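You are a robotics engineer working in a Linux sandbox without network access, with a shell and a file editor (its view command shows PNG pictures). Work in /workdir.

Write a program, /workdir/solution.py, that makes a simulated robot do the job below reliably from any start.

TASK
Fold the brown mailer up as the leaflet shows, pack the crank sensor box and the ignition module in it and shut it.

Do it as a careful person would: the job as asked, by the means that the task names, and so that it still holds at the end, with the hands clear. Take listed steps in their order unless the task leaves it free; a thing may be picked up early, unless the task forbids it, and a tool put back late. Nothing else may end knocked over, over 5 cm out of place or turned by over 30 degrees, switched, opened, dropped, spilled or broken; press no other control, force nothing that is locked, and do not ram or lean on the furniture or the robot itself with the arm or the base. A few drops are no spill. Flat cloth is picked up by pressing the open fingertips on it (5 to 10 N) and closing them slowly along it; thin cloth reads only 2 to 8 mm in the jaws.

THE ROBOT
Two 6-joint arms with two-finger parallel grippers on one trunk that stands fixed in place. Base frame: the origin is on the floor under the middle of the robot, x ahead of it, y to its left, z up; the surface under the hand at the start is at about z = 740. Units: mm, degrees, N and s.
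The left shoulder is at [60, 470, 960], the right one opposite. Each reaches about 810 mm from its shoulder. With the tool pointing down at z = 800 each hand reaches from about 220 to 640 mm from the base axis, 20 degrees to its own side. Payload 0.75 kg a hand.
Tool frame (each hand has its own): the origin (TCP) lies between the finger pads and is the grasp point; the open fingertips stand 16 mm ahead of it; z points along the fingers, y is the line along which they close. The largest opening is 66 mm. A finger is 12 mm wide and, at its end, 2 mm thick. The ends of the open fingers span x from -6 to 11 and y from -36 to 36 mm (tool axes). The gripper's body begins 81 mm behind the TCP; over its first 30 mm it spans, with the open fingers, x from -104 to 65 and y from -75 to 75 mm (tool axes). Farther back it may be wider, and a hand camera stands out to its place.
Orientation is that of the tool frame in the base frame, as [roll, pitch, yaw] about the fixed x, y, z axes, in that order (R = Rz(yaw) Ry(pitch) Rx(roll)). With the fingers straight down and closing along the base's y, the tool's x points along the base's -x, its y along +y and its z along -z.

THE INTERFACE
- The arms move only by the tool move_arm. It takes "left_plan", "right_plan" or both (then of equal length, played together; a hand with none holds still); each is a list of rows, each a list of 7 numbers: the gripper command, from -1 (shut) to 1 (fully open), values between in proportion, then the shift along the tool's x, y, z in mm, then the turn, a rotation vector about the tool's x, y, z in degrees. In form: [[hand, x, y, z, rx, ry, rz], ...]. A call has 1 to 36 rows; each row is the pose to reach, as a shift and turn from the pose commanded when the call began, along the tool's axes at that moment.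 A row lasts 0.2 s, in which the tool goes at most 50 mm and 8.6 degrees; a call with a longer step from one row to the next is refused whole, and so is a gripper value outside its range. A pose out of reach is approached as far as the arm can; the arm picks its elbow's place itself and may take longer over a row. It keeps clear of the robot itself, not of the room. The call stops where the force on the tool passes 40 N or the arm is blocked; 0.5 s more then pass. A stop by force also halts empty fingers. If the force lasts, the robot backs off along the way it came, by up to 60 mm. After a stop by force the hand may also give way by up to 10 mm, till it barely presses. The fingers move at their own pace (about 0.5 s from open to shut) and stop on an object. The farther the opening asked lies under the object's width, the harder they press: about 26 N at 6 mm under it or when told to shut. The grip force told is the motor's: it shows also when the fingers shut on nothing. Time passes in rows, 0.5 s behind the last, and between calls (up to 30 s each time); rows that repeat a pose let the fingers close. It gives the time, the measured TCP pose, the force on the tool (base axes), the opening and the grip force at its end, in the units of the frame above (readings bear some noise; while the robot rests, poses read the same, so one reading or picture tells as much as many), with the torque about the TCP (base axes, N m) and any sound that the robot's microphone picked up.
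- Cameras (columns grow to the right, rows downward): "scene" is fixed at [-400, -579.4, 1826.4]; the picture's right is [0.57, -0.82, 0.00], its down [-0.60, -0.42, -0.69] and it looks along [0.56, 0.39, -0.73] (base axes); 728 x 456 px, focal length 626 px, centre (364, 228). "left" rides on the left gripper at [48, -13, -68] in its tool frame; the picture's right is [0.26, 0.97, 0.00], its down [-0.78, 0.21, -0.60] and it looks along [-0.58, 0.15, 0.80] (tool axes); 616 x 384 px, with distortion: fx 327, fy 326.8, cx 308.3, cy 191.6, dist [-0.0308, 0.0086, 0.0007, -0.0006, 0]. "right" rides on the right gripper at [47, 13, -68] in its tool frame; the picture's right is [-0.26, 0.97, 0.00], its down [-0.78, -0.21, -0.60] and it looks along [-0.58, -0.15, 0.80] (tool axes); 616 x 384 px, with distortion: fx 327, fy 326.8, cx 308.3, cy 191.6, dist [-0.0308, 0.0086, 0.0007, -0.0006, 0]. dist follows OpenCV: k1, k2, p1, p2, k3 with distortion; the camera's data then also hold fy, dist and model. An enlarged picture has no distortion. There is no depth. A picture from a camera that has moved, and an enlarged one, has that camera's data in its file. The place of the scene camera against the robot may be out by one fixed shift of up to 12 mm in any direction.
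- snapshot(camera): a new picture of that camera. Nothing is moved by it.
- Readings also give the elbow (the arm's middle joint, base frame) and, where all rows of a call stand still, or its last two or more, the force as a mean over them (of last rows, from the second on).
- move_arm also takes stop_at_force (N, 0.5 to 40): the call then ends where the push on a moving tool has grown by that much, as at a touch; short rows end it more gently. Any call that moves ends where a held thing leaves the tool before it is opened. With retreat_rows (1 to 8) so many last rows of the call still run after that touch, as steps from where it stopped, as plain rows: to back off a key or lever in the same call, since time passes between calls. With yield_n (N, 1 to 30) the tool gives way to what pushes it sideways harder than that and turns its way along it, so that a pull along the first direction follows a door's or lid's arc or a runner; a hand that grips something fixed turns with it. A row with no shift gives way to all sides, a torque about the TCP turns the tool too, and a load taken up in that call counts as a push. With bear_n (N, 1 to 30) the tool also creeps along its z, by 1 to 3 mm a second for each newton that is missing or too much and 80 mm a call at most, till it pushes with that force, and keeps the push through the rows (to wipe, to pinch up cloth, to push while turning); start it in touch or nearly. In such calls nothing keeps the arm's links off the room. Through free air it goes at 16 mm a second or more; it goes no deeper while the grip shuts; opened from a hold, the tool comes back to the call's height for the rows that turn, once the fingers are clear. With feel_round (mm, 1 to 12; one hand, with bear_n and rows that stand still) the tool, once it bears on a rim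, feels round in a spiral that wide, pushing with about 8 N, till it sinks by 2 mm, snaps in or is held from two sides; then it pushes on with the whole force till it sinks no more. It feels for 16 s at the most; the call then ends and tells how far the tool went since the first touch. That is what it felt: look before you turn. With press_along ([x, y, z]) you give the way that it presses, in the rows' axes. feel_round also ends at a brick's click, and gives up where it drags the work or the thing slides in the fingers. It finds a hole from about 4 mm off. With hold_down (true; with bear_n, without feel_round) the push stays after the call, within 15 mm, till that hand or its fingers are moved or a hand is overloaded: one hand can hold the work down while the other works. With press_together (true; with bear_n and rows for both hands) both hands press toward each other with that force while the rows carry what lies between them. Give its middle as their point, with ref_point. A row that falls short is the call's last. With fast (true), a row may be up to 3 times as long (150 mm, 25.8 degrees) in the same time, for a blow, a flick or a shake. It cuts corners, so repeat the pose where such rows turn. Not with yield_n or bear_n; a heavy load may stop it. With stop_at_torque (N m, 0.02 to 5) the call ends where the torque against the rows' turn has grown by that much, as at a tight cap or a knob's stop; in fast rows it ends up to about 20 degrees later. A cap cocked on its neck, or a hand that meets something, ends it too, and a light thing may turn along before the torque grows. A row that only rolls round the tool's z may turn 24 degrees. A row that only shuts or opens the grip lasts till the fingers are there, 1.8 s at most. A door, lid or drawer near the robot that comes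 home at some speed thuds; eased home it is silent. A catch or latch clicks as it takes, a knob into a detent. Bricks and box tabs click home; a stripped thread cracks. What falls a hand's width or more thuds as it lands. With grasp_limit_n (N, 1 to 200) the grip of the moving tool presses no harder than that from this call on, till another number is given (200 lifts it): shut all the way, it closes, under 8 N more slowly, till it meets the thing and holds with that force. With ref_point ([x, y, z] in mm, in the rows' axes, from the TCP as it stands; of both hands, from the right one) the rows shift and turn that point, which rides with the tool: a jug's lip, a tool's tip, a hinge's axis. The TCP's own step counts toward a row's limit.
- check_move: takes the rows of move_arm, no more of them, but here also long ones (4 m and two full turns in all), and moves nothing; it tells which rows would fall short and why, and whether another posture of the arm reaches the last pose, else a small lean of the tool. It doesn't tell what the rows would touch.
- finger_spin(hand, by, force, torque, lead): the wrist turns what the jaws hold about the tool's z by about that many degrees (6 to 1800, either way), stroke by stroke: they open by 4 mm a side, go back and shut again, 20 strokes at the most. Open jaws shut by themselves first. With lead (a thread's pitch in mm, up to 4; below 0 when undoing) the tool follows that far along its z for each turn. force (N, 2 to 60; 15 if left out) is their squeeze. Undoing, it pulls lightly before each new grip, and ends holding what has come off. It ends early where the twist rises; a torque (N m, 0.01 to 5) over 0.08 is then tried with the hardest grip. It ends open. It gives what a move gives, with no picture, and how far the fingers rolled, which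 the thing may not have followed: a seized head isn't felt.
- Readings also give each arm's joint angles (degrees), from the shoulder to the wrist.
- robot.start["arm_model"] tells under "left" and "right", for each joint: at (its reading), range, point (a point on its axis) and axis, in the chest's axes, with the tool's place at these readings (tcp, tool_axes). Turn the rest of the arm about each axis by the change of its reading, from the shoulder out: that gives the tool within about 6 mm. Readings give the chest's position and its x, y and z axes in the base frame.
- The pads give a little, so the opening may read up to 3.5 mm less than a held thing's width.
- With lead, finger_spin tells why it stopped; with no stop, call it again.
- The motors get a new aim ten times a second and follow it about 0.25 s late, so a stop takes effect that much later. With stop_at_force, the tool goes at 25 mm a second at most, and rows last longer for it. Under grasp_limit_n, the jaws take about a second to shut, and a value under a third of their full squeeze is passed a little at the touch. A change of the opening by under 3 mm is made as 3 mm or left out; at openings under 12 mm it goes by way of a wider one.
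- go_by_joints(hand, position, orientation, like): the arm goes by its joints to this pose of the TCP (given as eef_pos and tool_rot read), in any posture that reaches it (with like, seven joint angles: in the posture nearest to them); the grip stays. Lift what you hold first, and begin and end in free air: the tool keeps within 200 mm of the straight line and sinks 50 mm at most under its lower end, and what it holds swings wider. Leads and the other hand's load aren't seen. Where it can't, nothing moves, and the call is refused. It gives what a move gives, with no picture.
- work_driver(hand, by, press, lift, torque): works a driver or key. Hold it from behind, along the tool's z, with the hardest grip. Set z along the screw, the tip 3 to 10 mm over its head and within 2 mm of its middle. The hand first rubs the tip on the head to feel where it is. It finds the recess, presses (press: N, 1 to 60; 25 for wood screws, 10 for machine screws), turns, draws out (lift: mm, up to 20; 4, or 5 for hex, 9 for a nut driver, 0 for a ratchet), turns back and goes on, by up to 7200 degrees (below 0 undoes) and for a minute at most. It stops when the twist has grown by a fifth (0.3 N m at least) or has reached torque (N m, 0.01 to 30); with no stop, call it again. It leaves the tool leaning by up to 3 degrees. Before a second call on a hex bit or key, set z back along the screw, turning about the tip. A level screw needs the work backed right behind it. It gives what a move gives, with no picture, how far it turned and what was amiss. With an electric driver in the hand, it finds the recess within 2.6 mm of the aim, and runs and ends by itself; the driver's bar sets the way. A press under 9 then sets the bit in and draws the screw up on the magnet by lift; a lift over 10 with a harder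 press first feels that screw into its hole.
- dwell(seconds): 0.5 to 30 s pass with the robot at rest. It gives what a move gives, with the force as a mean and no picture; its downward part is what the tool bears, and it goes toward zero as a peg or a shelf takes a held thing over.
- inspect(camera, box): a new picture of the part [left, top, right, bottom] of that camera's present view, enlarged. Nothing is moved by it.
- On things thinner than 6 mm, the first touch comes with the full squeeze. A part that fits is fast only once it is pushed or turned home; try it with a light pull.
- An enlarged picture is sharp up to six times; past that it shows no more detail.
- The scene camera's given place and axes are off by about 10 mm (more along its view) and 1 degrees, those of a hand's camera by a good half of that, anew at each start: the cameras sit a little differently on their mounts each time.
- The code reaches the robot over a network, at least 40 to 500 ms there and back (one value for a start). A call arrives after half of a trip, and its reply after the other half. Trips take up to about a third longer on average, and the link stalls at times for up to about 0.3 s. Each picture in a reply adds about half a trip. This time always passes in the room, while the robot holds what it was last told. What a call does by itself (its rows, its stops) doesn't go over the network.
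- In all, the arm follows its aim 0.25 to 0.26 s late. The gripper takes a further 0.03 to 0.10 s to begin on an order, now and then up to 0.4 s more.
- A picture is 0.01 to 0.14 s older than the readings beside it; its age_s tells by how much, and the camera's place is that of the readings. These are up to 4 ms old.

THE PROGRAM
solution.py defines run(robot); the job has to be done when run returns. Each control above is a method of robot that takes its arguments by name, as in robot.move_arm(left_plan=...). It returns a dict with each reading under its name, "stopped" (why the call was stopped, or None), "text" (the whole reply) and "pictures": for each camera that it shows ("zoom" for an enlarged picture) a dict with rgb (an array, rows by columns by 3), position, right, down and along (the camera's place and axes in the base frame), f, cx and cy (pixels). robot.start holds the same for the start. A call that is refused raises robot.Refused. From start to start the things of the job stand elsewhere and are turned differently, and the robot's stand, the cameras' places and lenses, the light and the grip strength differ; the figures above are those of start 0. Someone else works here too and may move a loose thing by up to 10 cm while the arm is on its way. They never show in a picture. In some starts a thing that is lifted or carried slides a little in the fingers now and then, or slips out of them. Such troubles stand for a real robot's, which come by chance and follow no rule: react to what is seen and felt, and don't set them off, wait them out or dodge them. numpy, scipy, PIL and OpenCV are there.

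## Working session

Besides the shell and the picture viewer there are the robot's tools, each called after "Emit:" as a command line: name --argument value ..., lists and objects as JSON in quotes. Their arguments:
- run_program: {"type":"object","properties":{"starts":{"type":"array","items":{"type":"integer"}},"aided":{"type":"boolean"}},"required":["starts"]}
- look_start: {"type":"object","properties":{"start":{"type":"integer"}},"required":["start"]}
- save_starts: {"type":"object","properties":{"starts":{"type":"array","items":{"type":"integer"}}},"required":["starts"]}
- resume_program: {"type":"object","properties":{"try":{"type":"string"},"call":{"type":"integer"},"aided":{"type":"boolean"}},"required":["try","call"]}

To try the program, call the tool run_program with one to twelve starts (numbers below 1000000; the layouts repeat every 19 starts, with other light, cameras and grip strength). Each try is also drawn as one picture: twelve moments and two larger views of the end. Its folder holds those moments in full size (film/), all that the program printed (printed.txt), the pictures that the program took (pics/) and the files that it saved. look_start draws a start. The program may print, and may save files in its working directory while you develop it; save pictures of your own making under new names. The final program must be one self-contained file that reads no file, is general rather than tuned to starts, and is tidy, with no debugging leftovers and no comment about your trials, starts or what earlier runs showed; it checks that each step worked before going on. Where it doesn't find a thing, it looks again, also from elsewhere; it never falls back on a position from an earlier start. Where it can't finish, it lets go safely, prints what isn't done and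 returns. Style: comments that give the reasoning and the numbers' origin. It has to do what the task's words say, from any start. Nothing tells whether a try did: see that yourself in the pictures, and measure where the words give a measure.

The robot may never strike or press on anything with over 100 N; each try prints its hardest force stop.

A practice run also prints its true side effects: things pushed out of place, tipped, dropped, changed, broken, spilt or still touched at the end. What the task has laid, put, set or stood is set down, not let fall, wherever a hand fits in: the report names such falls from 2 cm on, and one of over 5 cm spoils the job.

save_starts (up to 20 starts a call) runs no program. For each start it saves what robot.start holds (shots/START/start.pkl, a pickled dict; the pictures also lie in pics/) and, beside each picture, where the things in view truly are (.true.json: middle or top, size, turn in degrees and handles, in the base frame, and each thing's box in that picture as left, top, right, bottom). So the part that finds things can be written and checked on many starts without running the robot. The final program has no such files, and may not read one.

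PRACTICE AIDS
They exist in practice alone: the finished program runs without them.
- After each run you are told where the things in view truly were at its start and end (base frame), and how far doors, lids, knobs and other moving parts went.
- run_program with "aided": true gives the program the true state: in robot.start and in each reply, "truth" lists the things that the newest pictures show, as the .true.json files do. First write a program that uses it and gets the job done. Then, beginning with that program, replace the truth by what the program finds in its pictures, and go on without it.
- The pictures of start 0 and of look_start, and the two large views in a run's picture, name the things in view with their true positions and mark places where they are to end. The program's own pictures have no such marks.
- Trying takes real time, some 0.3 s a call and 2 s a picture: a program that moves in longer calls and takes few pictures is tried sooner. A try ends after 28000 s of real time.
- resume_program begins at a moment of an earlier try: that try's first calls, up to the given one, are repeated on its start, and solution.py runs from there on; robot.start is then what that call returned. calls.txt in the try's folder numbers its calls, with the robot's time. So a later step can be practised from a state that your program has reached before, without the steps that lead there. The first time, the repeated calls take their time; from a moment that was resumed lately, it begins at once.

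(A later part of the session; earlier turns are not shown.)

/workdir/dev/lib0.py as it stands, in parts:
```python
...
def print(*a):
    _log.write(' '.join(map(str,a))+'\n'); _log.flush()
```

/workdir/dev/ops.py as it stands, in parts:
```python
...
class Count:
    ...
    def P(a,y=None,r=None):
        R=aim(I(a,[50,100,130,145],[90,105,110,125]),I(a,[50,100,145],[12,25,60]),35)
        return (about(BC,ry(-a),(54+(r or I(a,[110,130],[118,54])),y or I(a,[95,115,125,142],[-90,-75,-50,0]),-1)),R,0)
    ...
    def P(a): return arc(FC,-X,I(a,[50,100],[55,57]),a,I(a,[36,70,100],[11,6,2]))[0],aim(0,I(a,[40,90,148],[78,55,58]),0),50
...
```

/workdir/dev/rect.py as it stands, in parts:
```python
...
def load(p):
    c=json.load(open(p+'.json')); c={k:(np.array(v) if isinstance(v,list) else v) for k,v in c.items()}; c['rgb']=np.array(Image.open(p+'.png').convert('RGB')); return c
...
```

```bash
cd /workdir; cat dev/ops.py
```

```text
def fin(R,w,d): return R[:,1]*np.sign(R[:,1]@d)*(w/2+.3)
def short(G,*ns): return ' '.join(f"{''.join(w[0] for w in n.split()).upper()}={G.now(n,np.nan):.0f}" for n in ns)
def hold(G,h,p,R,w,F=25):
    p=A(*p,0)[:3]; G.go(**{h:(p+UP*14,R,w)}); G.settle(h); G.go(**{h:(p+UP*5,)},step=5); G.press(h,(0,0,-F)); G.st('hold',(h,))
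def unhold(G,h,z=100):
    G.press(h,(0,0,0),1); G.go(**{h:(G.des[h][0]+UP*z,)})
def edge_fold(G,h,names,c,out,r,R,top,push,w=66,push0=None):
    low=fin(R,w,out); c=A(*c)-low; along=np.cross(UP,out); push0=push0 or push
    def st(t):
        p=G.tip(h)[0]-c; F=G.WR.T@G.force(h); a=np.arctan2(p[2],p@out); print(f"  {t:6s} r={np.hypot(p@out,p[2]):.1f} a={np.degrees(a):.1f} {short(G,*names)} x={p@along:.1f} Fr={F@out*np.cos(a)+F[2]*np.sin(a):.1f} Fl={F@along:.1f}",G.ang().split('/')[0]); return np.hypot(p@out,p[2])
    G.go(**{h:(c+out*(r+9)+UP*25,R,w,Z3)}); G.go(**{h:(c+out*(r+9)+UP*8,)}); G.settle(h)
    G.go(**{h:[(c+out*(r+7)+UP*-1,),(None,None,None,-3*UP)]},step=3)
    G.go(**{h:[(c+out*(r-1)+UP*-1,),(None,None,None,-out*push0-4*UP)]},step=2); st('edge')
    for seg in(np.r_[np.arange(0,22,1),np.arange(22,41,1.5)],np.arange(42,top+1,3)):
        W=[]
        for a in seg:
            p,d=arc(c,out,r-1.5,a,1); W.append((p,None,None,-d*np.interp(a,[2,7,25,60],[push0,push,push,push*.6])))
        G.go(**{h:W})
        if st(f'a{a}')<r-10: break
    G.go(**{h:(p+d*15,None,None,Z3)},step=5); st('free'); return G.now(names[-1])>8
def facept(c,out,r,a,R,w,L=13):
    """tip pose so that the outer finger's inner face holds a panel at angle a"""
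    face=np.degrees(np.arcsin(-R[2,2]))-5
    e=arc(c,out,r,a,3)[0]-L*arc(c,out,r,max(a,face))[1]; e[2]=max(e[2],1)
    return (e-fin(R,w,out),R,w)
X=A(1,0,0); Y=A(0,1,0)
def about(c,M,p): return A(*c)+M@(A(*p)-A(*c))
def start12(robot):
    G=Ctl(Count(robot),DQ12,(349,-57.7,740),rz(3.05))
    G.jump('left',(30,500,250),aim(0,90,0)); G.jump('right',(30,-300,250),aim(0,90,0)); G.snap('scene'); return G
def retrack(G):
    """true base pose from the hinge pivots"""
    T=G.truth(); P={'front wall':(-54,0),'back wall':(54,0),'left outer wall':(0,93.3),'right outer wall':(0,-93.3)}
    ks=[k for k in P if k in T]; a=np.array([P[k] for k in ks]+[(0,0)]); b=np.array([T[k]['pivot'][:2] for k in ks]+[T['brown mailer']['centre'][:2]])
    za=(a-a.mean(0))@[1,1j]; zb=(b-b.mean(0))@[1,1j]; yaw=np.degrees(np.angle((zb*za.conj()).sum())); WR=rz(yaw); Wp=A(*(b.mean(0)-WR[:2,:2]@a.mean(0)),740)
    print('  retrack',G.WR.T@(Wp-G.Wp),round(yaw-to_rpy(G.WR)[2],1))
    for h in SIGN:
        p,R,w=G.des[h]; G.des[h]=(WR.T@(G.Wp+G.WR@p-Wp),WR.T@G.WR@R,w); G.F[h]=WR.T@G.WR@G.F[h]
    G.Wp,G.WR=Wp,WR
def lift(G,h,name,c,out,r,R,push,T,segs,w=66,rate=1):
    low=fin(R,w,out); c=A(*c)-low; along=np.cross(UP,out); o=''
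    def st():
        p=G.tip(h)[0]-c; F=G.WR.T@G.force(h); return f" [r{np.hypot(p@out,p[2]):.0f} a{np.degrees(np.arctan2(p[2]+1.5,p@out)):.1f} c{G.now(name):.1f} x{p@along:.0f} F{F@out:.0f},{F[2]:.0f}]",np.hypot(p@out,p[2])
    G.go(**{h:(c+out*(r+9)+UP*20,R,w,Z3)}); G.go(**{h:(c+out*(r+9)+UP*8,)}); G.settle(h)
    G.go(**{h:[(c+out*(r+5)+UP*-1,),(None,None,None,-2*UP),(c+out*(r-2)+UP*-1,),(None,None,None,-out*min(push,10)-2*UP)]},step=3); o+=st()[0]; a0=0
    for a1 in segs:
        W=[]
        for a in np.arange(a0+rate,a1+.01,rate):
            p,d=arc(c,out,r-2.5,a,1); W.append((p,None,None,-d*np.interp(a,[1,6],[min(push,10),push])+np.cross(along,d)*-T*min(1,a/10)))
        G.go(**{h:W}); a0=a1; t,rr=st(); o+=t
        if rr<r-9: break
    G.go(**{h:(p+d*15,None,None,Z3)},step=8); print(name,'push',push,o,'rest',G.now(name),G.ang().split()[0]); return G.now(name)>4
I=np.interp
def lower(tip,R,w=66,d=-UP): return (A(*tip)-fin(R,w,d),R,w)
def drag(G,h,cx,cy,yaw,F=10):
    G.press(h,(0,0,-F),1); p,R=G.tip(h); M=G.WR.T@rz(yaw); goal=G.WR.T@(A(cx,cy,740)-G.Wp)+M@p; goalR=M@R; goal[2]=G.des[h][0][2]; ep=Z3; ea=0
    for i in range(4):
        G.go(**{h:(goal+ep,rz(ea)@goalR)},step=12,turn=3); p,R=G.tip(h); e=(goal-p)*A(1,1,0); a=logr(goalR@R.T)[2]; print('  drag',e,round(a,1),G.ang().split()[0])
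        if np.linalg.norm(e)<3 and abs(a)<1: break
        ep=ep+e; ea+=a
    G.go(**{h:(A(p[0],p[1],goal[2]),rz(-a)@goalR)}); retrack(G)
FC=A(-54,0,1.5); BC=A(54,0,1.5)
def stage1(G):
    h='right'; R=aim(90,80,90)
    G.jump('left',(150,60,120),aim(-55,50,0)); G.jump('right',(181,-150,120),R)
    hold(G,'left',(175,30),aim(-55,50,0),66,28)
    if not lift(G,h,'right lid wing',(181,-82,1.5),-Y,53.5,R,18,4,(60,),rate=1.7): return
    G.go(right=[lower((181,-160,25),aim(90,60,90)),lower((181,-150,8),aim(90,32,90)),lower((181,-135,2),aim(90,30,90)),lower((181,-102,2),aim(90,30,90))],step=15)
    unhold(G,'left',40); Rh=aim(-90,90,90); G.go(left=[((60,40,50),aim(-70,70,40)),((-88,0,30),Rh)]); hold(G,'left',(-88,0),Rh,66,13)
    def F(a,c): return lower(about(c,ry(-a),(181,I(a,[0,20],[-102,-92]),3)),aim(90,I(a,[0,15,40],[30,15,6]),90-.85*a),66,ry(-a)@-UP)
    G.go(right=[F(a,FC) for a in(2,5,10,20,30,40,50,60,69)],step=15); G.st('rise')
    G.go(right=[F(a,FC) for a in(55,45,35,27)],step=20); unhold(G,'left',60)
    G.go(right=[F(a,FC) for a in(20,10,5,0)],step=15); G.st('down',(h,)); retrack(G)
    Rh=aim(-90,43,0); G.go(left=((-32,80,60),Rh,30)); hold(G,'left',(-32,76),Rh,30,22)
    G.go(right=[F(a,BC) for a in(2,5,10,20,30,40,50,60,70,80,90,100)]+[(F(114,BC)[0],F(100,BC)[1])],step=15); G.wait(5); G.st('bw')
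    G.go(right=[F(a,BC) for a in(100,90,80,70,60,50)],step=20); G.go(right=(G.des[h][0]-Y*70,)); G.st('bw rest',(h,))
    unhold(G,'left',60); retrack(G)
def shift(G,h,at,R,cx,cy,F=16):
    for i in range(3):
        d=G.WR.T@(A(cx,cy,740)-G.Wp)
        if np.linalg.norm(d)<8: break
        hold(G,h,at,R,66,F); G.go(**{h:(G.des[h][0]+d*1.15,)},step=10); G.press(h,(0,0,0),1); G.go(**{h:(G.tip(h)[0]+UP*30,)}); G.snap('scene'); retrack(G)
class Count:
    def __init__(s,r): s.r=r; s.n=0; s.start=r.start; s.Refused=r.Refused
    def __getattr__(s,k):
        def f(**kw): s.n+=1; return getattr(s.r,k)(**kw)
        return f
KEEP='cmd g o bias des qd was F Wp WR'.split()
def _mark(G,name): pickle.dump(({k:getattr(G,k) for k in KEEP},G.r.n),open(f'state_{name}.pkl','wb')); print('MARK',name,G.r.n)
Ctl.mark=_mark
def resume(robot,run,name):
    G=Ctl(Count(robot),DQ12,(349,-57.7,740),rz(3.05)); S,G.r.n=pickle.load(open(f'/workdir/runs/{run}/state_{name}.pkl','rb')); G.__dict__.update(S)
    if type(robot).__name__=='Fake':
        for h in SIGN: robot.set(h,*G.cmd[h],G.qd[h])
        G.last=robot.rep()
    G.snap('scene'); G.wait(.5); return G
HAND={1:'left',-1:'right'}; SIDE={1:'left ',-1:'right '}
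def _wait(G,t): G.note(G.r.dwell(seconds=t))
Ctl.wait=_wait
def hold_side(G,sd,F=28):
    R=aim(-90*sd,50,0); G.jump(HAND[sd],(0,sd*175,90),R); hold(G,HAND[sd],(0,sd*152),R,66,F)
def backwall(G):
    h='right'
    def P(a,y=None,r=None):
        R=aim(I(a,[50,100,130,145],[90,105,110,125]),I(a,[50,100,145],[12,25,60]),35)
        return (about(BC,ry(-a),(54+(r or I(a,[110,130],[118,54])),y or I(a,[95,115,125,142],[-90,-75,-50,0]),-1)),R,0)
    a=G.now('back wall')-10; G.jump(h,A(60,-200,130),P(a)[1]); G.go(right=[P(a,-170),P(a)])
    G.go(right=[P(b) for b in np.r_[np.linspace(a,110,8),np.linspace(114,142,9)]],step=15); G.st('bw2',(h,))
    n=arc(Z3,X,0,150,1)[0]; G.go(right=[(*P(b),-n*F) for b,F in((145,7),(148,15),(150,23))]); G.wait(8); G.st('bw3',(h,))
    G.go(right=[(*P(b,y,54),Z3) for b,y in zip(np.linspace(140,90,8),np.linspace(-1,-70,8))]+[P(74,-75,60),P(68,-170,75)],step=15); G.st('bw rest',(h,))
def frontwall(G):
    h='right'
    def P(a): return arc(FC,-X,I(a,[50,100],[55,57]),a,I(a,[36,70,100],[11,6,2]))[0],aim(0,I(a,[40,90,148],[78,55,58]),0),50
    R=P(30)[1]; G.jump(h,(-110,-170,130),R); G.go(right=[((-122,0,110),R,50),((-122,0,20),)])
    G.go(right=[P(a) for a in np.linspace(36,140,14)],step=15); G.st('fw2',(h,))
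    n=arc(Z3,-X,0,150,1)[0]; G.go(right=[(*P(b),-n*F) for b,F in((145,7),(150,14),(153,20))]); G.wait(8); G.st('fw3',(h,))
    G.go(right=[(*P(b),Z3) for b in np.linspace(140,75,9)]+[((-85,0,70),),((-85,-170,120),)],step=15); G.st('fw rest',(h,))
def ears(G,sd):
    h=HAND[sd]; R=aim(-90*sd,27,0); z=24; G.jump(h,(-60,sd*190,80),R)
    for sx in(-1,1):
        def P(e):
            d=A(-sx*np.sin(np.radians(e)),sd*np.cos(np.radians(e)),0); n=A(sx*np.cos(np.radians(e)),sd*np.sin(np.radians(e)),0)
            p=A(sx*54,sd*89.8,z)+34*d+n*I(e,[-20,0,30,60],[8,8,5,2.5]); w=min(48,abs(p[0]-sx*54)+I(e,[90,125,158],[14,11,3])) if e>90 else I(e,[0,70],[30,48])
            return p-fin(R,w,-sx*X),R,w
        p=P(-30)[0]; G.go(**{h:[(A(p[0],sd*165,z),R,30)]}); G.settle(h); G.go(**{h:[(p,)]+[P(e) for e in np.arange(-15,91,15)]},step=10); G.st('ear90',(h,))
        G.go(**{h:[P(e) for e in(105,120,135,148,158)]},step=10); G.wait(3); G.st('ear',(h,))
        G.go(**{h:[P(e) for e in(140,120,100,85)]+[(P(80)[0]+Y*sd*70,)]},step=15); G.st('ear rest',(h,))

def place(G,cx,cy,yaw,pts={'left':(0,193),'right':(0,-193)},F=12):
    Rs={'left':aim(-90,90,0),'right':aim(90,90,0)}
    for h in SIGN: G.jump(h,(*pts[h],70),Rs[h])
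    for k in range(3):
        d=G.WR.T@(A(cx,cy,740)-G.Wp); M=G.WR.T@rz(yaw); print('place',d,logr(M)[2].round(1))
        if np.linalg.norm(d)<6 and abs(logr(M)[2])<2: break
        G.go(**{h:(A(*pts[h],12),Rs[h],66) for h in SIGN}); G.settle(*SIGN,tol=2)
        G.go(**{h:[(A(*pts[h],3),),(None,None,None,-F*UP),(None,)] for h in SIGN},step=5)
        goal={h:(d+M@G.tip(h)[0])*A(1,1,0)+3*UP for h in SIGN}; lead={h:Z3 for h in SIGN}
        for i in range(4):
            G.go(**{h:(goal[h]+lead[h],M@Rs[h]) for h in SIGN},step=12,turn=3); e={h:(goal[h]-G.tip(h)[0])*A(1,1,0) for h in SIGN}; print('   ',e,G.ang().split()[0])
            if max(map(np.linalg.norm,e.values()))<3: break
            for h in SIGN: lead[h]=lead[h]+e[h]
        G.go(**{h:[(goal[h]-e[h],),(None,None,None,Z3),(goal[h]-e[h]+UP*50,)] for h in SIGN}); G.snap('scene'); retrack(G)
def RS(sd,p,lean): return aim(-90*sd,p,-90*sd)@ry(-lean)
def stat(G,h,d,t): print(f'  {t} tip={G.tip(h)[0]+fin(G.tip(h)[1],G.last[h+"_gripper_width"],d)} F={np.round(G.WR.T@G.force(h))} w={G.last[h+"_gripper_width"]}',G.ang(),[v for k,v in G.last.items() if 'sound' in k or 'hear' in k] or '')
def side_lift(G,sd):
    h=HAND[sd]; out=sd*Y; R=RS(sd,80,0); c=A(0,sd*93.3,1.5); low=fin(R,66,out); st=lambda t: stat(G,h,out-UP,t)
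    r=130; G.jump(h,c+out*(r+9)+UP*80-low,R); G.go(**{h:(c+out*(r+9)+UP*8-low,R,66)}); G.settle(h)
    G.go(**{h:[(c+out*(r+5)-UP-low,),(None,None,None,-2*UP),(c+out*(r-2)-UP-low,),(None,None,None,-out*10-2*UP)]},step=3); st('edge')
    def W(a):
        p,d=arc(c,out,r-I(a,[0,12,25,45,90],[2.5,4,9,16,30]),a,1); Ra=RS(sd,I(a,[25,60,90],[80,55,40]),0)
        return p-fin(Ra,66,out),Ra,66,-d*I(a,[0,5,25,55],[10,12,10,0])
    for seg in(np.arange(1,16,1),np.arange(17,41,2),np.arange(43,71,3),np.arange(73,98,4)): G.go(**{h:[W(a) for a in seg]}); st(f'a{seg[-1]}')
    G.wait(3); G.go(**{h:[W(a)[:3]+(Z3,) for a in(85,70,55,42)]+[(W(42)[0]+out*80,)]},step=15); st('rest')
def side_roll(G,sd):
    h=HAND[sd]; out=sd*Y; st=lambda t: stat(G,h,out-UP,t)
    def V(p,w,y,z): R=RS(sd,p,I(p,[55,85],[0,20])); return A(0,sd*y,z)-fin(R,w,out-UP),R,w
    G.go(**{h:[V(24,66,260,40),V(24,40,230,20)]}); st('v0')
    for seg in([(24,40,160,20),(22,66,135,20),(22,66,115,28),(25,66,97,35)],[(40,66,97,35),(60,66,97,35)],[(75,60,97,35),(85,45,97,25)],[(90,25,97,20)],[(90,12,96,18)],[(90,3,95,18)]):
        r=G.go(**{h:[V(*v) for v in seg]},step=10,turn=4,hold=1); st(str(seg[-1]))
        if r['stopped']: return
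    G.go(**{h:(None,None,30)},hold=2); G.go(**{h:(G.des[h][0]+UP*70,)}); st('done')
def hold_floor(G,sd):
    h=HAND[sd]; R=aim(0,80,180); p=A(-4,sd*34,3); G.jump(h,(-60,sd*190,130),R); G.go(**{h:[((-28,sd*34,110),R,20),(p-R[:,2]*60,)]}); hold(G,h,p[:2],R,20,22)
def leave_floor(G,sd):
    h=HAND[sd]; G.press(h,(0,0,0),1); G.go(**{h:[((-28,sd*34,110),),((-60,sd*190,130),)]})

def overbend(G,h,P,c,out,top=149.5):
    n=arc(Z3,out,0,150,1)[0]
    for F in(6,12,17,21,25,28,31):
        G.go(**{h:(*P(146),-n*F)},hold=1); p=G.tip(h)[0]-c; a=np.degrees(np.arctan2(p[2],p@out))+3; 
        if a>top: break
    print(f'   F{F} a={a:.1f}',G.ang()); G.go(**{h:(*P(146),-n*max(F-8,3))}); G.wait(8)
def backwall(G):
    h='right'
    def P(a,y=None,r=None):
        R=aim(I(a,[50,100,130,145],[90,105,110,125]),I(a,[50,100,145],[12,25,60]),35)
        return (about(BC,ry(-a),(54+(r or I(a,[110,130],[118,54])),y or I(a,[95,115,125,142],[-90,-75,-50,0]),-1)),R,0)
    a=G.now('back wall')-10; G.jump(h,A(60,-200,130),P(a)[1]); G.go(right=[P(a,-170),P(a)])
    G.go(right=[P(b) for b in np.r_[np.linspace(a,110,8),np.linspace(114,142,9)]],step=15); G.st('bw2',(h,))
    overbend(G,h,P,BC,X); G.st('bw3',(h,))
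    G.go(right=[(*P(b,y,54),Z3) for b,y in zip(np.linspace(140,90,8),np.linspace(-1,-70,8))]+[P(74,-75,60),P(68,-170,75)],step=15); G.st('bw rest',(h,))
def frontwall(G):
    h='right'
    def P(a): return arc(FC,-X,I(a,[50,100],[55,57]),a,I(a,[36,70,100],[11,6,2]))[0],aim(0,I(a,[40,90,148],[78,55,58]),0),50
    R=P(30)[1]; G.jump(h,(-110,-170,130),R); G.go(right=[((-122,0,110),R,50),((-122,0,20),)])
    G.go(right=[P(a) for a in np.linspace(36,140,14)],step=15); G.st('fw2',(h,))
    overbend(G,h,P,FC,-X); G.st('fw3',(h,))
    G.go(right=[(*P(b),Z3) for b in np.linspace(140,75,9)]+[((-85,0,70),),((-85,-170,120),)],step=15); G.st('fw rest',(h,))
def earpt(sx,sd,e,z,off,r=34):
    s,c=np.sin(np.radians(e)),np.cos(np.radians(e)); return A(sx*(54-r*s+off*c),sd*(89.8+r*c+off*s),z)
def ears(G,sd,dbg=None):
    h=HAND[sd]; R=aim(-90*sd,35,0); R2=aim(-90*sd,27,0); G.jump(h,(-60,sd*190,80),R)
    for sx in(-1,1):
        def P1(e): w=I(e,[-40,10,60,100],[60,40,20,12]); return earpt(sx,sd,e,14,I(e,[-40,0,60],[8,4,2]),I(e,[-40,0],[42,36]))-fin(R,w,sx*X),R,w
        def P2(e,gap=16): p=earpt(sx,sd,e,23,2.5); w=abs(p[0]-sx*54)+gap; return p-fin(R2,w,-sx*X),R2,w
        p=P1(-40)[0]; G.go(**{h:[(A(p[0],sd*160,20),R,60)]}); G.settle(h); G.go(**{h:[(p,)]+[P1(e) for e in np.arange(-20,111,13)]},step=10); G.st('ear1',(h,))
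        p,_,w=P2(35); G.go(**{h:[P1(e) for e in(95,80,65,50)]+[(P1(50)[0]+Y*sd*20,),(p+Y*sd*15,R2,w),(p,)]},step=15); G.st('ear1 rest',(h,))
        G.go(**{h:[P2(e) for e in(48,62,76,90,105,120)]},step=10); G.st('ear120',(h,)); G.go(**{h:[P2(122,7),P2(128,3),P2(138,2),P2(148,1),P2(158,1)]},step=10); G.wait(4); G.st('ear2',(h,))
        G.go(**{h:[P2(140,1),P2(125,1),P2(115,2),P2(105,6),P2(90),P2(80)]+[(P2(80)[0]+Y*sd*70,)]},step=15); G.st('ear rest',(h,))
    G.go(**{h:(A(0,sd*175,90),)})
def seat(G,sd):
    h=HAND[sd]; R=aim(-90*sd,40,0); G.go(**{h:[(A(0,sd*130,85),R,44),(A(0,sd*85,72),)]}); G.settle(h)
    G.go(**{h:[(A(0,sd*85,55),),(None,None,None,-6*UP)]},step=5,hold=1); G.st('seat',(h,))
    G.go(**{h:[(A(0,sd*85,58),None,None,Z3),(A(0,sd*87,75),),(A(0,sd*175,100),)]},step=12); G.st('seated',(h,))
def VS(sd,p,w,y,z,lean=0): R=RS(sd,p,lean); return A(0,sd*y,z)-fin(R,w,sd*Y-UP),R,w
def liftpt(a,t): a,t=np.radians([a,a+t]); return 93.3+66*np.cos(a)+37*np.cos(t)+2*np.sin(t),1.5+66*np.sin(a)+37*np.sin(t)-2*np.cos(t)
def side_lift(G,sd):
    h=HAND[sd]; out=sd*Y; R=RS(sd,80,0); c=A(0,sd*93.3,1.5); low=fin(R,66,out); st=lambda t: stat(G,h,out-UP,t)
    r=130; G.jump(h,c+out*(r+9)+UP*80-low,R); G.go(**{h:(c+out*(r+9)+UP*8-low,R,66)}); G.settle(h)
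    G.go(**{h:[(c+out*(r+5)-UP-low,),(None,None,None,-2*UP),(c+out*(r-2)-UP-low,),(None,None,None,-out*10-2*UP)]},step=3); st('edge')
    def W(a):
        p,d=arc(c,out,r-I(a,[0,12,25,45,90],[2.5,4,9,16,30]),a,1)
        return p-low,R,66,-d*I(a,[0,5,25,55],[10,12,10,0])
    for seg in(np.arange(1,16,1),np.arange(17,32,2)): G.go(**{h:[W(a) for a in seg]}); st(f'a{seg[-1]}')
    G.wait(2); G.go(**{h:[VS(sd,75,66,235,60)+(Z3,),VS(sd,30,66,245,25),VS(sd,30,66,240,8)]}); G.settle(h); st('curl')
    G.go(**{h:[VS(sd,30,66,232,5),VS(sd,30,50,196,5)]},step=12); st('under')
    L=lambda a: VS(sd,30,45,*liftpt(a,I(a,[0,15,85,94],[23,38,38,46])))
    for seg in((0,5,10,20,30,40),(50,60,70,80,88,94)): G.go(**{h:[L(a) for a in seg]},step=15); st(f'L{seg[-1]}')
    G.wait(6); G.go(**{h:[L(a) for a in(85,70,55,45)]+[VS(sd,30,45,230,70)]},step=15); st('rest')
def hold_floor(G,sd):
    h=HAND[sd]; R=rx(-6*sd)@aim(0,80,180); p=A(-4,sd*38,3); G.jump(h,(-60,sd*190,130),R); G.go(**{h:[(p-R[:,2]*110,R,0),(p-R[:,2]*60,)]}); hold(G,h,p[:2],R,0,22)
def leave_floor(G,sd):
    h=HAND[sd]; G.press(h,(0,0,0),1); p,R,w=G.des[h]; G.go(**{h:[(p-R[:,2]*110,),((-60,sd*190,130),)]})
def snd(G): return [l for l in G.last['text'].split('\n') if 'click' in l or 'sound' in l or 'hear' in l] or ''
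def rollpt(sd,s,zo=None):
    a=np.radians(s); d=I(s,[30,90,125,150,180],[27,33,40,45,50]); b=np.radians(s-I(s,[30,125,180],[5,5,8])); yi=93.3-d*np.sin(b)+2*np.cos(a); zi=64.5+d*np.cos(b)+2*np.sin(a)
    zo=min(45,zi-I(s,[125,180],[6,0])); yo=95.3; w=np.hypot(yo-yi,zi-zo)-.6; p=np.degrees(np.arctan2(yo-yi,zi-zo))
    return VS(sd,p,w,yo,zo,I(p,[50,80],[0,23]))+(-UP*I(s,[100,150],[0,5]),)
def side_roll(G,sd):
    h=HAND[sd]; out=sd*Y; st=lambda t: (stat(G,h,out-UP,t),snd(G) and print(snd(G)))
    G.go(**{h:[VS(sd,24,66,260,40),VS(sd,24,40,230,25)]})
    for seg in([VS(sd,24,40,160,25),VS(sd,20,50,135,28),VS(sd,18,50,115,38),rollpt(sd,35)],[rollpt(sd,s) for s in(50,65,80,95)],[rollpt(sd,s) for s in(105,115,125)],[rollpt(sd,s) for s in(135,145,155)],[rollpt(sd,s) for s in(162,170)],[rollpt(sd,s) for s in(175,180)]):
        r=G.go(**{h:seg},step=10,turn=4,hold=1); st(f'w{seg[-1][2]:.0f}')
        if r['stopped']: return
    G.go(**{h:(None,None,2)},hold=2); st('sq')
    G.go(**{h:(None,None,24,Z3)},hold=2); st('open'); G.go(**{h:(G.des[h][0]+UP*70,)}); st('done')

def hold_top(G,sd,F=20):
    R=aim(-90*sd,55,0); G.jump(HAND[sd],(-15,sd*120,130),R); hold(G,HAND[sd],(-15,sd*90,64),R,30,F)
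def upright(G,sd,sx):
    h=HAND[sd]; R=aim(-90*sd,27,0); P=lambda x,y:(A(sx*x,sd*y,45),R,0)
    G.go(**{h:[P(85,125),P(85,78)]}); G.go(**{h:[P(66,78),P(56,78)]},step=4,hold=1); G.st('up',(h,)); G.go(**{h:[P(70,78),P(70,125)]},step=12); G.st('up rest',(h,))
def wang(G,h): G.snap(h); T=G.truth(G.lastpic); return {k:T[k]['now'] for k in T if 'wing' in k or k in('back wall','lid')}
def unwing(G,twists):
    h='right'; R=aim(90,18,0); c=A(54,-82,125); G.jump(h,(48,-190,145),R)
    for t in twists:
        y=-70 if t==0 else -94
        G.go(**{h:[(A(48,-150,135),R,50),(A(52,y,125),)]}); G.go(**{h:(None,None,0)},hold=2)
        if t: G.go(**{h:[(about(c,rz(a),(54,y,125)),rz(a)@R) for a in np.linspace(0,t,5)]})
        G.wait(6); print('twist',t,wang(G,h))
        if t: G.go(**{h:[(about(c,rz(a),(54,y,125)),rz(a)@R) for a in np.linspace(t,0,5)]})
        G.go(**{h:(None,None,50)},hold=2); G.go(**{h:(A(48,-170,125),)}); print('  rest',wang(G,h))
def side_roll(G,sd):
    h=HAND[sd]; out=sd*Y; st=lambda t: (stat(G,h,out-UP,t),snd(G) and print(snd(G)))
    G.go(**{h:[VS(sd,24,66,260,40),VS(sd,24,40,230,25)]})
    for seg in([VS(sd,24,40,160,25),VS(sd,20,50,135,28),VS(sd,18,50,115,38)]+[rollpt(sd,s) for s in(35,50,65,80,95)],[rollpt(sd,s) for s in(105,115,125,135,145,152)]):
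        r=G.go(**{h:seg},step=10,turn=4,hold=1); st(f'w{seg[-1][2]:.0f}')
        if r['stopped']: return
    def C(p,z,F=0): R=RS(sd,p,23); return A(0,sd*90,z),R,None,-F*UP
    G.go(**{h:VS(sd,94,26,95.3,24,23)+(Z3,)},turn=4,hold=1); st('p94')
    G.go(**{h:(VS(sd,94,10,95.3,24,23)[0],None,0)},hold=2); st('sq')
    if G.last[h+'_gripper_width']>12: G.go(**{h:[C(85,24),C(94,24)]},turn=2,hold=1); st('rock')
    G.go(**{h:C(92,24)},hold=3,grasp_limit_n=7); st('light')
    G.go(**{h:C(92,10,8)},step=3,hold=1); st('down')
    G.go(**{h:(None,None,26,Z3)},hold=2,grasp_limit_n=200); G.go(**{h:(G.des[h][0]+UP*70,)}); st('done')
```

```bash
cd /workdir; cat dev/model.py dev/clear.py dev/env.py dev/dry.py; for i in 19 21 22; do echo "#### e$i"; cat dev/e$i.py; done
```

```text
def _panels():
    P={'base':(None,None,None,[(-54,-93.3),(54,-93.3),(54,93.3),(-54,93.3)]),
       'front':('base',(-54,0),(-1,0),[(-54,-89.8),(-54,89.8),(-117,89.8),(-117,10),(-110,7),(-107,0),(-110,-7),(-117,-10),(-117,-89.8)]),
       'back':('base',(54,0),(1,0),[(54,-89.8),(117,-89.8),(117,89.8),(54,89.8)]),
       'lid':('back',(117,0),(1,0),[(117,-82),(221.6,-82),(221.6,82),(117,82)]),
       'tuck':('lid',(221.6,0),(1,0),[(221.6,-77.5),(259,-77.5),(268,-75),(275,-68),(277.6,-59),(277.6,59),(275,68),(268,75),(259,77.5),(221.6,77.5)])}
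    ear=[(57,89.8),(115.3,89.8),(114,115),(100,139),(61,139),(57,135)]
    for n,s in(('L',1),('R',-1)):
        m=lambda p,sx=1:[(sx*x,s*y) for x,y in p]
        P['fear'+n]=('front',(0,s*89.8),(0,s),m(ear,-1)); P['bear'+n]=('back',(0,s*89.8),(0,s),m(ear))
        P['wing'+n]=('lid',(0,s*82),(0,s),m([(120,82),(214,82),(197,135.5),(165,135.5),(147,123),(132,109),(124,97)]))
        P['outer'+n]=('base',(0,s*93.3),(0,s),m([(-55.4,93.3),(55.4,93.3),(55.4,156.3),(-55.4,156.3)]))
        P['top'+n]=('outer'+n,(0,s*156.3),(0,s),m([(-51.5,156.3),(51.5,156.3),(51.5,162.9),(-51.5,162.9)]))
        P['inner'+n]=('top'+n,(0,s*162.9),(0,s),m([(-51.5,162.9),(51.5,162.9),(48.7,223.3),(39,223.3),(36.5,226.5),(20,226.5),(17.5,223.3),(-17.5,223.3),(-20,226.5),(-36.5,226.5),(-39,223.3),(-48.7,223.3)]))
    return P
PANELS=_panels()
def placings(ang):
    """each panel's (R,t): flat point (x,y,height over the card's middle) -> blank frame"""
    T={}
    for n,(parent,hinge,out,_) in PANELS.items():
        if parent is None: T[n]=(np.eye(3),A(0,0,1.5)); continue
        R,t=T[parent]; M=rotv(A(out[1],-out[0],0)*ang.get(n,0)); c=A(*hinge,0); T[n]=(R@M,t+R@(c-M@c))
    return T
exec(open('/workdir/dev/env.py').read()); exec(open('/workdir/dev/model.py').read())
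from scipy.spatial import ConvexHull,cKDTree
from scipy.ndimage import distance_transform_edt as edt
def hull(P,step):
    P=np.array(P,float); H=ConvexHull(P); o=[]
    for s in H.simplices:
        a,b,c=P[s]; n=int(max(np.linalg.norm(b-a),np.linalg.norm(c-a),np.linalg.norm(c-b))/step)+1
        o+=[a+(b-a)*i/n+(c-a)*j/n for i in range(n+1) for j in range(n+1-i)]
    return np.unique(np.round(np.array(o)/(step/3))*(step/3),axis=0) if step>3 else np.array(o)
SEC=[(16,-1.6,8.3,0.3,1.6),(-10,-10,15,2.5,12),(-34,-19,21,4.6,23),(-52,-27,30,6,26),(-81,-17,23,5,24)]
sec=lambda s:[(x,y,s[0]) for x in s[1:3] for y in s[3:]]
FT=hull(sec(SEC[0])+sec(SEC[1]),2.5); FB=np.vstack([hull(sec(a)+sec(b),4) for a,b in zip(SEC[1:],SEC[2:])])
box=lambda xs,ys,zs:[(x,y,z) for x in xs for y in ys for z in zs]
BODY={'rail':hull(box((-18,22),(-75,75),(-81,-106)),7),'wrist':hull(box((-28,28),(-28,28),(-106,-230)),8),
 'block':hull([(x,y,z) for x,z in[(-95,-104),(-106,-131),(-63,-147),(-55,-118),(-20,-106),(-20,-130)] for y in(-22,22)],7),
 'cam':hull([(x,y,z) for x,z in[(58,-62),(68,-80),(45,-72),(22,-100),(40,-100)] for y in(-24,24)],6)}
def parts(p,R,w):
    o=dict(BODY)
    for n,s in(('+',1),('-',-1)): o['tip'+n]=(FT+A(0,w/2,0))*A(1,s,1); o['fin'+n]=(FB+A(0,w/2,0))*A(1,s,1)
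    return {k:(v-TIP)@R.T+p for k,v in o.items()}
SD={}
for n,P in PANELS.items():
    m=np.zeros((1200,1200),np.uint8); cv2.fillPoly(m,[np.int32(np.round((np.array(P[3])+(200,300))*2))],1); SD[n]=(edt(1-m)-edt(m))/2
def dist(P,n,T):
    R,t=T[n]; L=(P-t)@R; ij=np.clip(np.round((L[:,:2]+(200,300))*2).astype(int),0,1199); a=SD[n][ij[:,1],ij[:,0]]; b=np.abs(L[:,2])-1.5
    return (np.hypot(np.maximum(a,0),np.maximum(b,0))+np.minimum(np.maximum(a,b),0)).min()
def check(tag,ang,cx=390,lim=5,yaw=0,cy=0,tips=False,**hands):
    T=placings(ang); o=''; W={}
    for h,t in hands.items():
        p,R,w=t[:3]; W[h]=parts(A(*p),R,w); q=Q(h,p,R,(cx,cy,740),yaw)
        if q is None: o+=f' {h}:REACH'
        elif (q<QLO+3).any() or (q>QHI-3).any() or abs(q[4])<12: o+=f' {h}:q{np.round(q)}'
        for k,P in W[h].items():
            if P[:,2].min()<lim+3 and k[:3]!='tip': o+=f' {k}/table {P[:,2].min():.0f}'
            Pw=P@rz(yaw).T+A(cx,cy,0); s=np.maximum(Pw[:,0]-180,Pw[:,2]-93).min()
            if s<14: o+=f' {k}/stand {s:.0f}'
            for n in PANELS:
                d=dist(P,n,T)
                if d<(lim if k[:3]!='tip' else 2 if tips else -9): o+=f' {h[0]}.{k}/{n} {d:.0f}'
    if len(W)==2:
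        a,b=W.values(); tb=cKDTree(np.vstack(list(b.values()))); d,k=min((tb.query(P)[0].min(),k) for k,P in a.items())
        if d<30: o+=f' HANDS {k} {d:.0f}'
    print(tag,o)
import os; _d=os.getcwd(); os.chdir('/tmp')
for _f in('lib0','kin','ctl','ops'): exec(open(f'/workdir/dev/{_f}.py').read().split('_log=')[0])
os.chdir(_d)
def Q(h,p,R,Wp=(349,-57.7,740),yaw=3.): 
    WR=rz(yaw); q=ik(h,A(*Wp)+WR@(A(*p)-R@TIP),WR@R); return q
import sys,pickle,numpy as np,os,json
src=open(sys.argv[1]).read(); g={}; exec(compile(src,sys.argv[1],'exec'),g); globals().update({k:v for k,v in g.items() if not k.startswith('__') and k!='print'})
start=int(sys.argv[2]) if len(sys.argv)>2 else 12
def hand_pts(w):
    P=[]
    for sg in(-1,1):
        for z,x0,x1,yi,yo in[(16,-1.6,8.3,0.3,1.6),(-10,-10,15,2.5,12),(-34,-19,21,4.6,23),(-52,-27,30,6,26),(-81,-17,23,5,24)]:
            P+=[(x,sg*(w/2+y),z) for x in(x0,x1) for y in(yi,yo)]
    P+=[(x,y,z) for x in(-18,22) for y in np.linspace(-75,75,7) for z in(-81,-106)]
    P+=[(x,y,z) for x in(-25,25) for y in(-22,22) for z in(-130,-165,-200,-225)]
    P+=[(x,y,z) for x,z in[(-95,-104),(-106,-131),(-63,-147),(-55,-118)] for y in(-22,0,22)]
    P+=[(x,y,z) for x,z in[(58,-62),(68,-80),(45,-72)] for y in(-24,0,24)]
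    return np.array(P,float)
class Fake:
    class Refused(Exception): pass
    def __init__(s):
        s.start=pickle.load(open(f'/workdir/shots/{start}/start.pkl','rb')); s.t=0; s.n=0; s.seen=set()
        s.q={h:qof(s.start,h) for h in SIGN}; s.c={h:s.q[h]-SAG*grav(h,s.q[h]) for h in SIGN}; s.w={h:66. for h in SIGN}
        s.start['truth']=s.truth=json.load(open(f'/workdir/shots/{start}/pics/000_scene.true.json'))['things']
    def rep(s):
        r=dict(stopped=None,text='',time=s.t,pictures={},truth=s.truth)
        for h in SIGN:
            p,R=fk(h,s.q[h]); r.update({h+'_eef_pos':list(p),h+'_tool_rot':list(to_rpy(R)),h+'_joint angles':list(np.insert(s.q[h],2,0)),h+'_ft_force':[0,0,0],h+'_gripper_width':s.w[h],h+'_gripper_force':0})
        return r
    def warn(s,k,m):
        if (k,s.n) not in s.seen: s.seen.add((k,s.n)); print(f'!! call {s.n}:',k,m)
    def set(s,h,p,R,like=None):
        c=ik_near(h,p,R,s.c[h] if like is None else like)
        if c is None: s.warn(h+' reach',p); return
        if like is None and np.abs(c-s.c[h]).max()>25: s.warn(h+' joint jump',(s.c[h],c))
        s.c[h]=c; t=c+SAG*grav(h,c); s.q[h]=np.clip(s.q[h],t-PLAY,t+PLAY)
    def check(s):
        W={}
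        for h in SIGN:
            p,R=fk(h,s.q[h]+DQ12[h]); P=W[h]=hand_pts(s.w[h])@R.T+p; P[:,2]+=max(0,740-P[[0,1,2,3,20,21,22,23],2].min())
            if P[40:,2].min()<744: s.warn(h+' body low',P[40:,2].min())
            if ((P[:,0]<188)&(P[:,2]<840)).any(): s.warn(h+' stand',P[(P[:,0]<188)&(P[:,2]<840)][0])
        d=np.linalg.norm(W['left'][:,None]-W['right'][None],axis=2)
        if d.min()<22: s.warn('hands near',(d.min().round(),np.unravel_index(d.argmin(),d.shape)))
    def move_arm(s,left_plan=None,right_plan=None,**kw):
        s.n+=1; P={h:w for h,w in(('left',left_plan),('right',right_plan)) if w}; c0={h:fk(h,s.c[h]) for h in P}
        N=len(next(iter(P.values()))); assert N<=36
        for i in range(N):
            for h in P:
                r=np.array(P[h][i]); s.set(h,c0[h][0]+c0[h][1]@r[1:4],c0[h][1]@rotv(r[4:])); s.w[h]=(r[0]+1)*33
            s.check()
        s.t+=0.2*N+0.8; return s.rep()
    def go_by_joints(s,hand,position,orientation,like=None):
        s.n+=1; s.set(hand,A(*position),rpy(orientation),np.delete(np.array(like),2) if like else s.c[hand]); s.t+=2; s.check(); return s.rep()
    def dwell(s,seconds): s.n+=1; s.t+=seconds; return s.rep()
    def snapshot(s,camera): s.n+=1; return dict(pictures={camera:s.start['pictures'][camera]},truth=s.truth)
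    def inspect(s,camera,box): s.n+=1; return dict(pictures={'zoom':s.start['pictures'][camera]},truth=s.truth)
os.makedirs('/tmp/dry',exist_ok=True); os.chdir('/tmp/dry')
g['_log']=open('log.txt','w')
def _rt(G):
    pass
def _drag(G,h,cx,cy,yaw):
    p,R,w=G.des[h]; G.Wp=A(cx,cy,740); G.WR=rz(yaw); G.go(**{h:(p,R)},step=500)
    for k in SIGN: G.resync(k)
g['SOFT']=SOFT*0
_now=g['Ctl'].now
def _shift(G,h,at,R,cx,cy,F=16):
    G.Wp=A(cx,cy,740); G.WR=rz(0)
    for k in SIGN: G.resync(k)
g['retrack']=_rt; g['drag']=_drag; g['shift']=_shift; g['place']=lambda G,cx,cy,yaw,**k:_shift(G,0,0,0,cx,cy); g['Ctl'].now=lambda s,n,default=45: {'back wall':48,'front wall':24}.get(n,20)
f=Fake(); g['run'](f); print('dry ok',f.n,'calls',round(f.t),'s')
#### e19
def run(robot):
    G=start12(robot); stage1(G); place(G,410,0,3); G.mark('placed')
    hold_side(G,1); backwall(G); retrack(G); frontwall(G); retrack(G); G.mark('walls'); ears(G,-1); retrack(G); G.mark('ears')
    unhold(G,'left',60); hold_floor(G,1); side_lift(G,-1); leave_floor(G,1); hold_side(G,1); retrack(G); G.mark('liftR'); side_roll(G,-1); G.mark('rollR'); G.see('end',(0,0,80),200)
#### e21
def run(robot):
    G=resume(robot,'039_start12','walls'); unwing(G,(20,)); retrack(G)
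    ears(G,-1); retrack(G); G.mark('earsR')
    unhold(G,'left',60); hold_side(G,-1); retrack(G); ears(G,1); upright(G,1,-1); upright(G,1,1); unhold(G,'right',60); retrack(G); G.mark('ears')
    hold_floor(G,1); side_lift(G,-1); leave_floor(G,1); hold_side(G,1); retrack(G); G.mark('liftR'); side_roll(G,-1); G.mark('rollR'); G.see('end',(0,0,80),200)
#### e22
def run(robot):
    G=resume(robot,'043_start12','rollR'); unhold(G,'left',80); retrack(G)
    hold_floor(G,-1); side_lift(G,1); leave_floor(G,-1); hold_top(G,-1); retrack(G); G.mark('liftL'); side_roll(G,1); unhold(G,'right',80)
    G.go(left=((0,200,160),),right=((0,-200,160),)); G.snap('scene'); retrack(G); G.mark('rollL'); G.see('end',(0,0,90),150)
```

```bash
cd /workdir; ls runs/043_start12 runs/044_start12; cat runs/044_start12/log.txt | head -30 | cut -c1-250
```

```text
runs/043_start12:
calls.txt
end.pkl
end.png
film
film.png
log.txt
moves.pkl
pics
printed.txt
solution.py
state_rollR.pkl

runs/044_start12:
calls.txt
end.pkl
end.png
film
film.png
log.txt
moves.pkl
pics
printed.txt
solution.py
state_liftL.pkl
state_rollL.pkl
  retrack [-0.3 -0.4  0. ] 0.3
hold      t=417 | R [ -3.3 -36.7   3.9] e=[ 0.7  1.3 -1.1] F=[ 2.  3. 18.] w=0 B[0 0 1]/-0/0 BW=88 FW=88 LBE=88 LFE=90 LLW=1 LWT=1 RBE=90 RIW=99 ROW=90 RWT=80
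  edge tip=[ -1.  221.5   0.8] F=[-0.  9. -1.] w=66.0 B[ 0 -2  1]/-0/0 BW=88 FW=88 LBE=88 LFE=90 LWT=1 RBE=90 RIW=99 ROW=90 RWT=80 
  a15 tip=[ -0.6 213.3  31.1] F=[-1.  8. -0.] w=66.0 B[ 0 -2  1]/-0/0 BW=88 FW=88 LBE=88 LFE=90 LIW=15 LLW=1 LWT=15 RBE=90 RIW=99 ROW=90 RWT=80 
  a31 tip=[ -6.9 189.1  58.5] F=[-0.  2. -2.] w=66.0 B[ 0 -2  1]/-0/0 BW=88 FW=88 LBE=88 LFE=90 LIW=19 LLW=1 LOW=18 LWT=16 RBE=90 RIW=99 ROW=90 RWT=80 
  curl tip=[  4.  236.4  14.9] F=[-2.  2. 25.] w=62.2 B[ 0 -2  1]/-0/0 BW=88 FW=88 LBE=88 LFE=90 LIW=6 LOW=4 LWT=4 RBE=90 RIW=99 ROW=90 RWT=80 
  under tip=[ 16.1 200.2  14.2] F=[-4.  7. 26.] w=46.4 B[ 0 -2  1]/-0/0 BW=88 FW=88 LBE=88 LFE=90 LIW=7 LLW=1 LOW=5 LWT=4 RBE=90 RIW=99 ROW=90 RWT=80 
  L40 tip=[ -1.2 159.4  63.2] F=[-1.  2. -3.] w=44.8 B[ 0 -2  1]/-0/0 BW=88 FW=88 LBE=88 LFE=90 LIW=12 LLW=1 LOW=36 LWT=10 RBE=90 RIW=99 ROW=90 RWT=80 
  L94 tip=[15.3 79.5 82.2] F=[-7. 18. 14.] w=47.2 B[ 3 -7  1]/-1/0 BW=88 FW=88 LBE=105 LFE=105 LIW=-1 LLW=1 LOW=91 LWT=16 RBE=90 RIW=99 ROW=90 RWT=80 
  rest tip=[ -2.6 232.4  56.2] F=[ 2. -1. -2.] w=44.8 B[ 4 -7  1]/-1/0 BW=88 FW=88 LBE=88 LFE=92 LIW=6 LOW=43 LWT=4 RBE=90 RIW=99 ROW=90 RWT=80 
hold      t=467 | R [-14.4 -89.6  69.6] e=[0.6 0.4 0.6] F=[ 2.  2. 21.] w=30 B[ 5 -6  3]/-1/1 BW=88 FW=88 LFE=92 LIW=6 LLW=1 LOW=43 LWT=4 RBE=90 RIW=99 ROW=90 RWT=80
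  retrack [ 4.7 -5.7  0. ] -1.9
MARK liftL 238
  w41 tip=[ 24.  119.6  43.1] F=[-6. 19. 12.] w=40.8 B[ 8 -9  1]/-3/0 FW=88 LBE=112 LFE=112 LIW=6 LLW=1 LOW=91 LWT=6 RBE=90 RIW=97 ROW=90 RWT=83 
   STOP stopped in row 9 (left hand): the force on the tool passed its limit at 44 N (the readings are from after the stop); the commanded pose is now the measured one
  w29 tip=[ 32.3 114.7  57.1] F=[ 1. -1.  3.] w=36.4 B[ 15 -17   1]/-3/0 FW=88 LBE=102 LFE=102 LIW=8 LLW=1 LOW=91 LWT=11 RBE=90 RIW=94 ROW=90 RWT=86 
  retrack [ 21.9 -63.9   0. ] 5.5
MARK rollL 245
```

View /workdir/runs/043_start12/end.png

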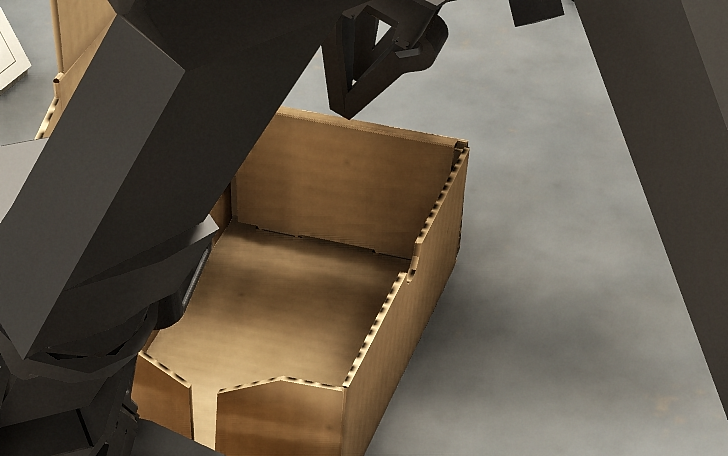

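```bash
cd /workdir; python3 - <<'E'
import json,glob
T=json.load(open('shots/12/pics/000_scene.true.json'))
print(T.keys())
for t in T['things']:
    if 'mailer ' not in t['name']: print(t)
for i in range(19):
    T=json.load(open(f'shots/{i}/pics/000_scene.true.json'))['things']
    print(i,[(t['name'][:6],[round(v) for v in t.get('centre',t.get('top'))],t.get('yaw')) for t in T if 'mailer ' not in t['name']])
E
```

```text
dict_keys(['time_s', 'things'])
{'name': 'brown mailer', 'centre': [349.0, -58.0, 741.0], 'size': [186.0, 108.0, 3.0], 'yaw': -87.0, 'tilt': 0, 'foot_top_z': [740.0, 743.0], 'box': [381, 203, 469, 276]}
{'name': 'crank sensor box', 'centre': [336.0, -364.0, 749.0], 'size': [90.0, 48.0, 18.0], 'yaw': 153.0, 'tilt': 0, 'foot_top_z': [740.0, 758.0], 'box': [455, 144, 502, 172]}
{'name': 'ignition module', 'centre': [399.0, 300.0, 748.0], 'size': [80.0, 48.0, 17.0], 'yaw': -128.0, 'tilt': 0, 'foot_top_z': [740.0, 757.0], 'box': [269, 352, 337, 403]}
0 [('brown ', [309, -155, 741], -57.0), ('crank ', [351, -497, 749], -80.0), ('igniti', [356, 252, 748], 79.0)]
1 [('brown ', [354, -11, 741], -97.0), ('crank ', [348, -336, 749], 139.0), ('igniti', [453, 235, 750], -117.0)]
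2 [('brown ', [271, -79, 741], -88.0), ('crank ', [283, -494, 749], -94.0), ('igniti', [341, 280, 748], 78.0)]
3 [('brown ', [356, 113, 741], -88.0), ('crank ', [495, -188, 749], -142.0), ('igniti', [381, 425, 748], -135.0)]
4 [('brown ', [314, 37, 741], -104.0), ('crank ', [549, -250, 749], 88.0), ('igniti', [293, 405, 748], -1.0)]
5 [('brown ', [270, 52, 741], -87.0), ('crank ', [347, -348, 749], 85.0), ('igniti', [398, 285, 748], -151.0)]
6 [('brown ', [293, 96, 741], -64.0), ('crank ', [520, -202, 749], -31.0), ('igniti', [289, 438, 748], -126.0)]
7 [('brown ', [355, -34, 741], -81.0), ('crank ', [332, -392, 749], -169.0), ('igniti', [374, 292, 748], -9.0)]
8 [('brown ', [344, 110, 741], -126.0), ('crank ', [400, -240, 749], 130.0), ('igniti', [366, 478, 748], -14.0)]
9 [('brown ', [369, -103, 741], -95.0), ('crank ', [471, -358, 749], -122.0), ('igniti', [452, 157, 748], 115.0)]
10 [('brown ', [316, 13, 741], -122.0), ('crank ', [344, -372, 749], -7.0), ('igniti', [440, 343, 748], -143.0)]
11 [('brown ', [349, 74, 741], -115.0), ('crank ', [452, -296, 749], 178.0), ('igniti', [326, 415, 748], -97.0)]
12 [('brown ', [349, -58, 741], -87.0), ('crank ', [336, -364, 749], 153.0), ('igniti', [399, 300, 748], -128.0)]
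13 [('brown ', [341, -84, 741], -99.0), ('crank ', [390, -412, 749], -66.0), ('igniti', [284, 171, 748], -10.0)]
14 [('brown ', [323, 3, 741], -73.0), ('crank ', [421, -244, 749], 17.0), ('igniti', [332, 370, 748], -179.0)]
15 [('brown ', [306, -51, 741], -96.0), ('crank ', [462, -374, 749], -118.0), ('igniti', [339, 277, 748], -137.0)]
16 [('brown ', [323, -103, 741], -64.0), ('crank ', [415, -456, 749], 39.0), ('igniti', [367, 175, 748], -56.0)]
17 [('brown ', [358, 65, 741], -62.0), ('crank ', [338, -290, 749], 120.0), ('igniti', [547, 296, 748], 16.0)]
18 [('brown ', [321, 61, 741], -107.0), ('crank ', [370, -220, 749], 45.0), ('igniti', [284, 323, 748], 41.0)]
```

```bash
cd /workdir; python3 - <<'E'
import pickle,numpy as np,cv2
from PIL import Image
out=[]
for i in range(19):
    S=pickle.load(open(f'shots/{i}/start.pkl','rb')); p=S['pictures']['scene']
    s=4.; ys=np.arange(800,-800,-s); xs=np.arange(850,100,-s)
    Y,X=np.meshgrid(ys,xs); P=np.stack([X,Y,X*0+740],-1)-p['position']
    z=P@p['along']; u=p['cx']+p['f']*(P@p['right'])/z; v=p['cy']+p['f']*(P@p['down'])/z
    im=cv2.remap(np.ascontiguousarray(p['rgb']),u.astype('f4'),v.astype('f4'),cv2.INTER_LINEAR)
    for y in(-500,500):
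        cv2.circle(im,(int((800-y)/s),int((850-330)/s)),14,(255,0,0),1)
    cv2.putText(im,str(i),(3,14),0,.5,(255,255,0),1)
    out.append(im)
out.append(out[0]*0)
Image.fromarray(np.vstack([np.hstack(out[i:i+4]) for i in range(0,20,4)])).save('/tmp/m.png')
E
```

```text
(no output)
```

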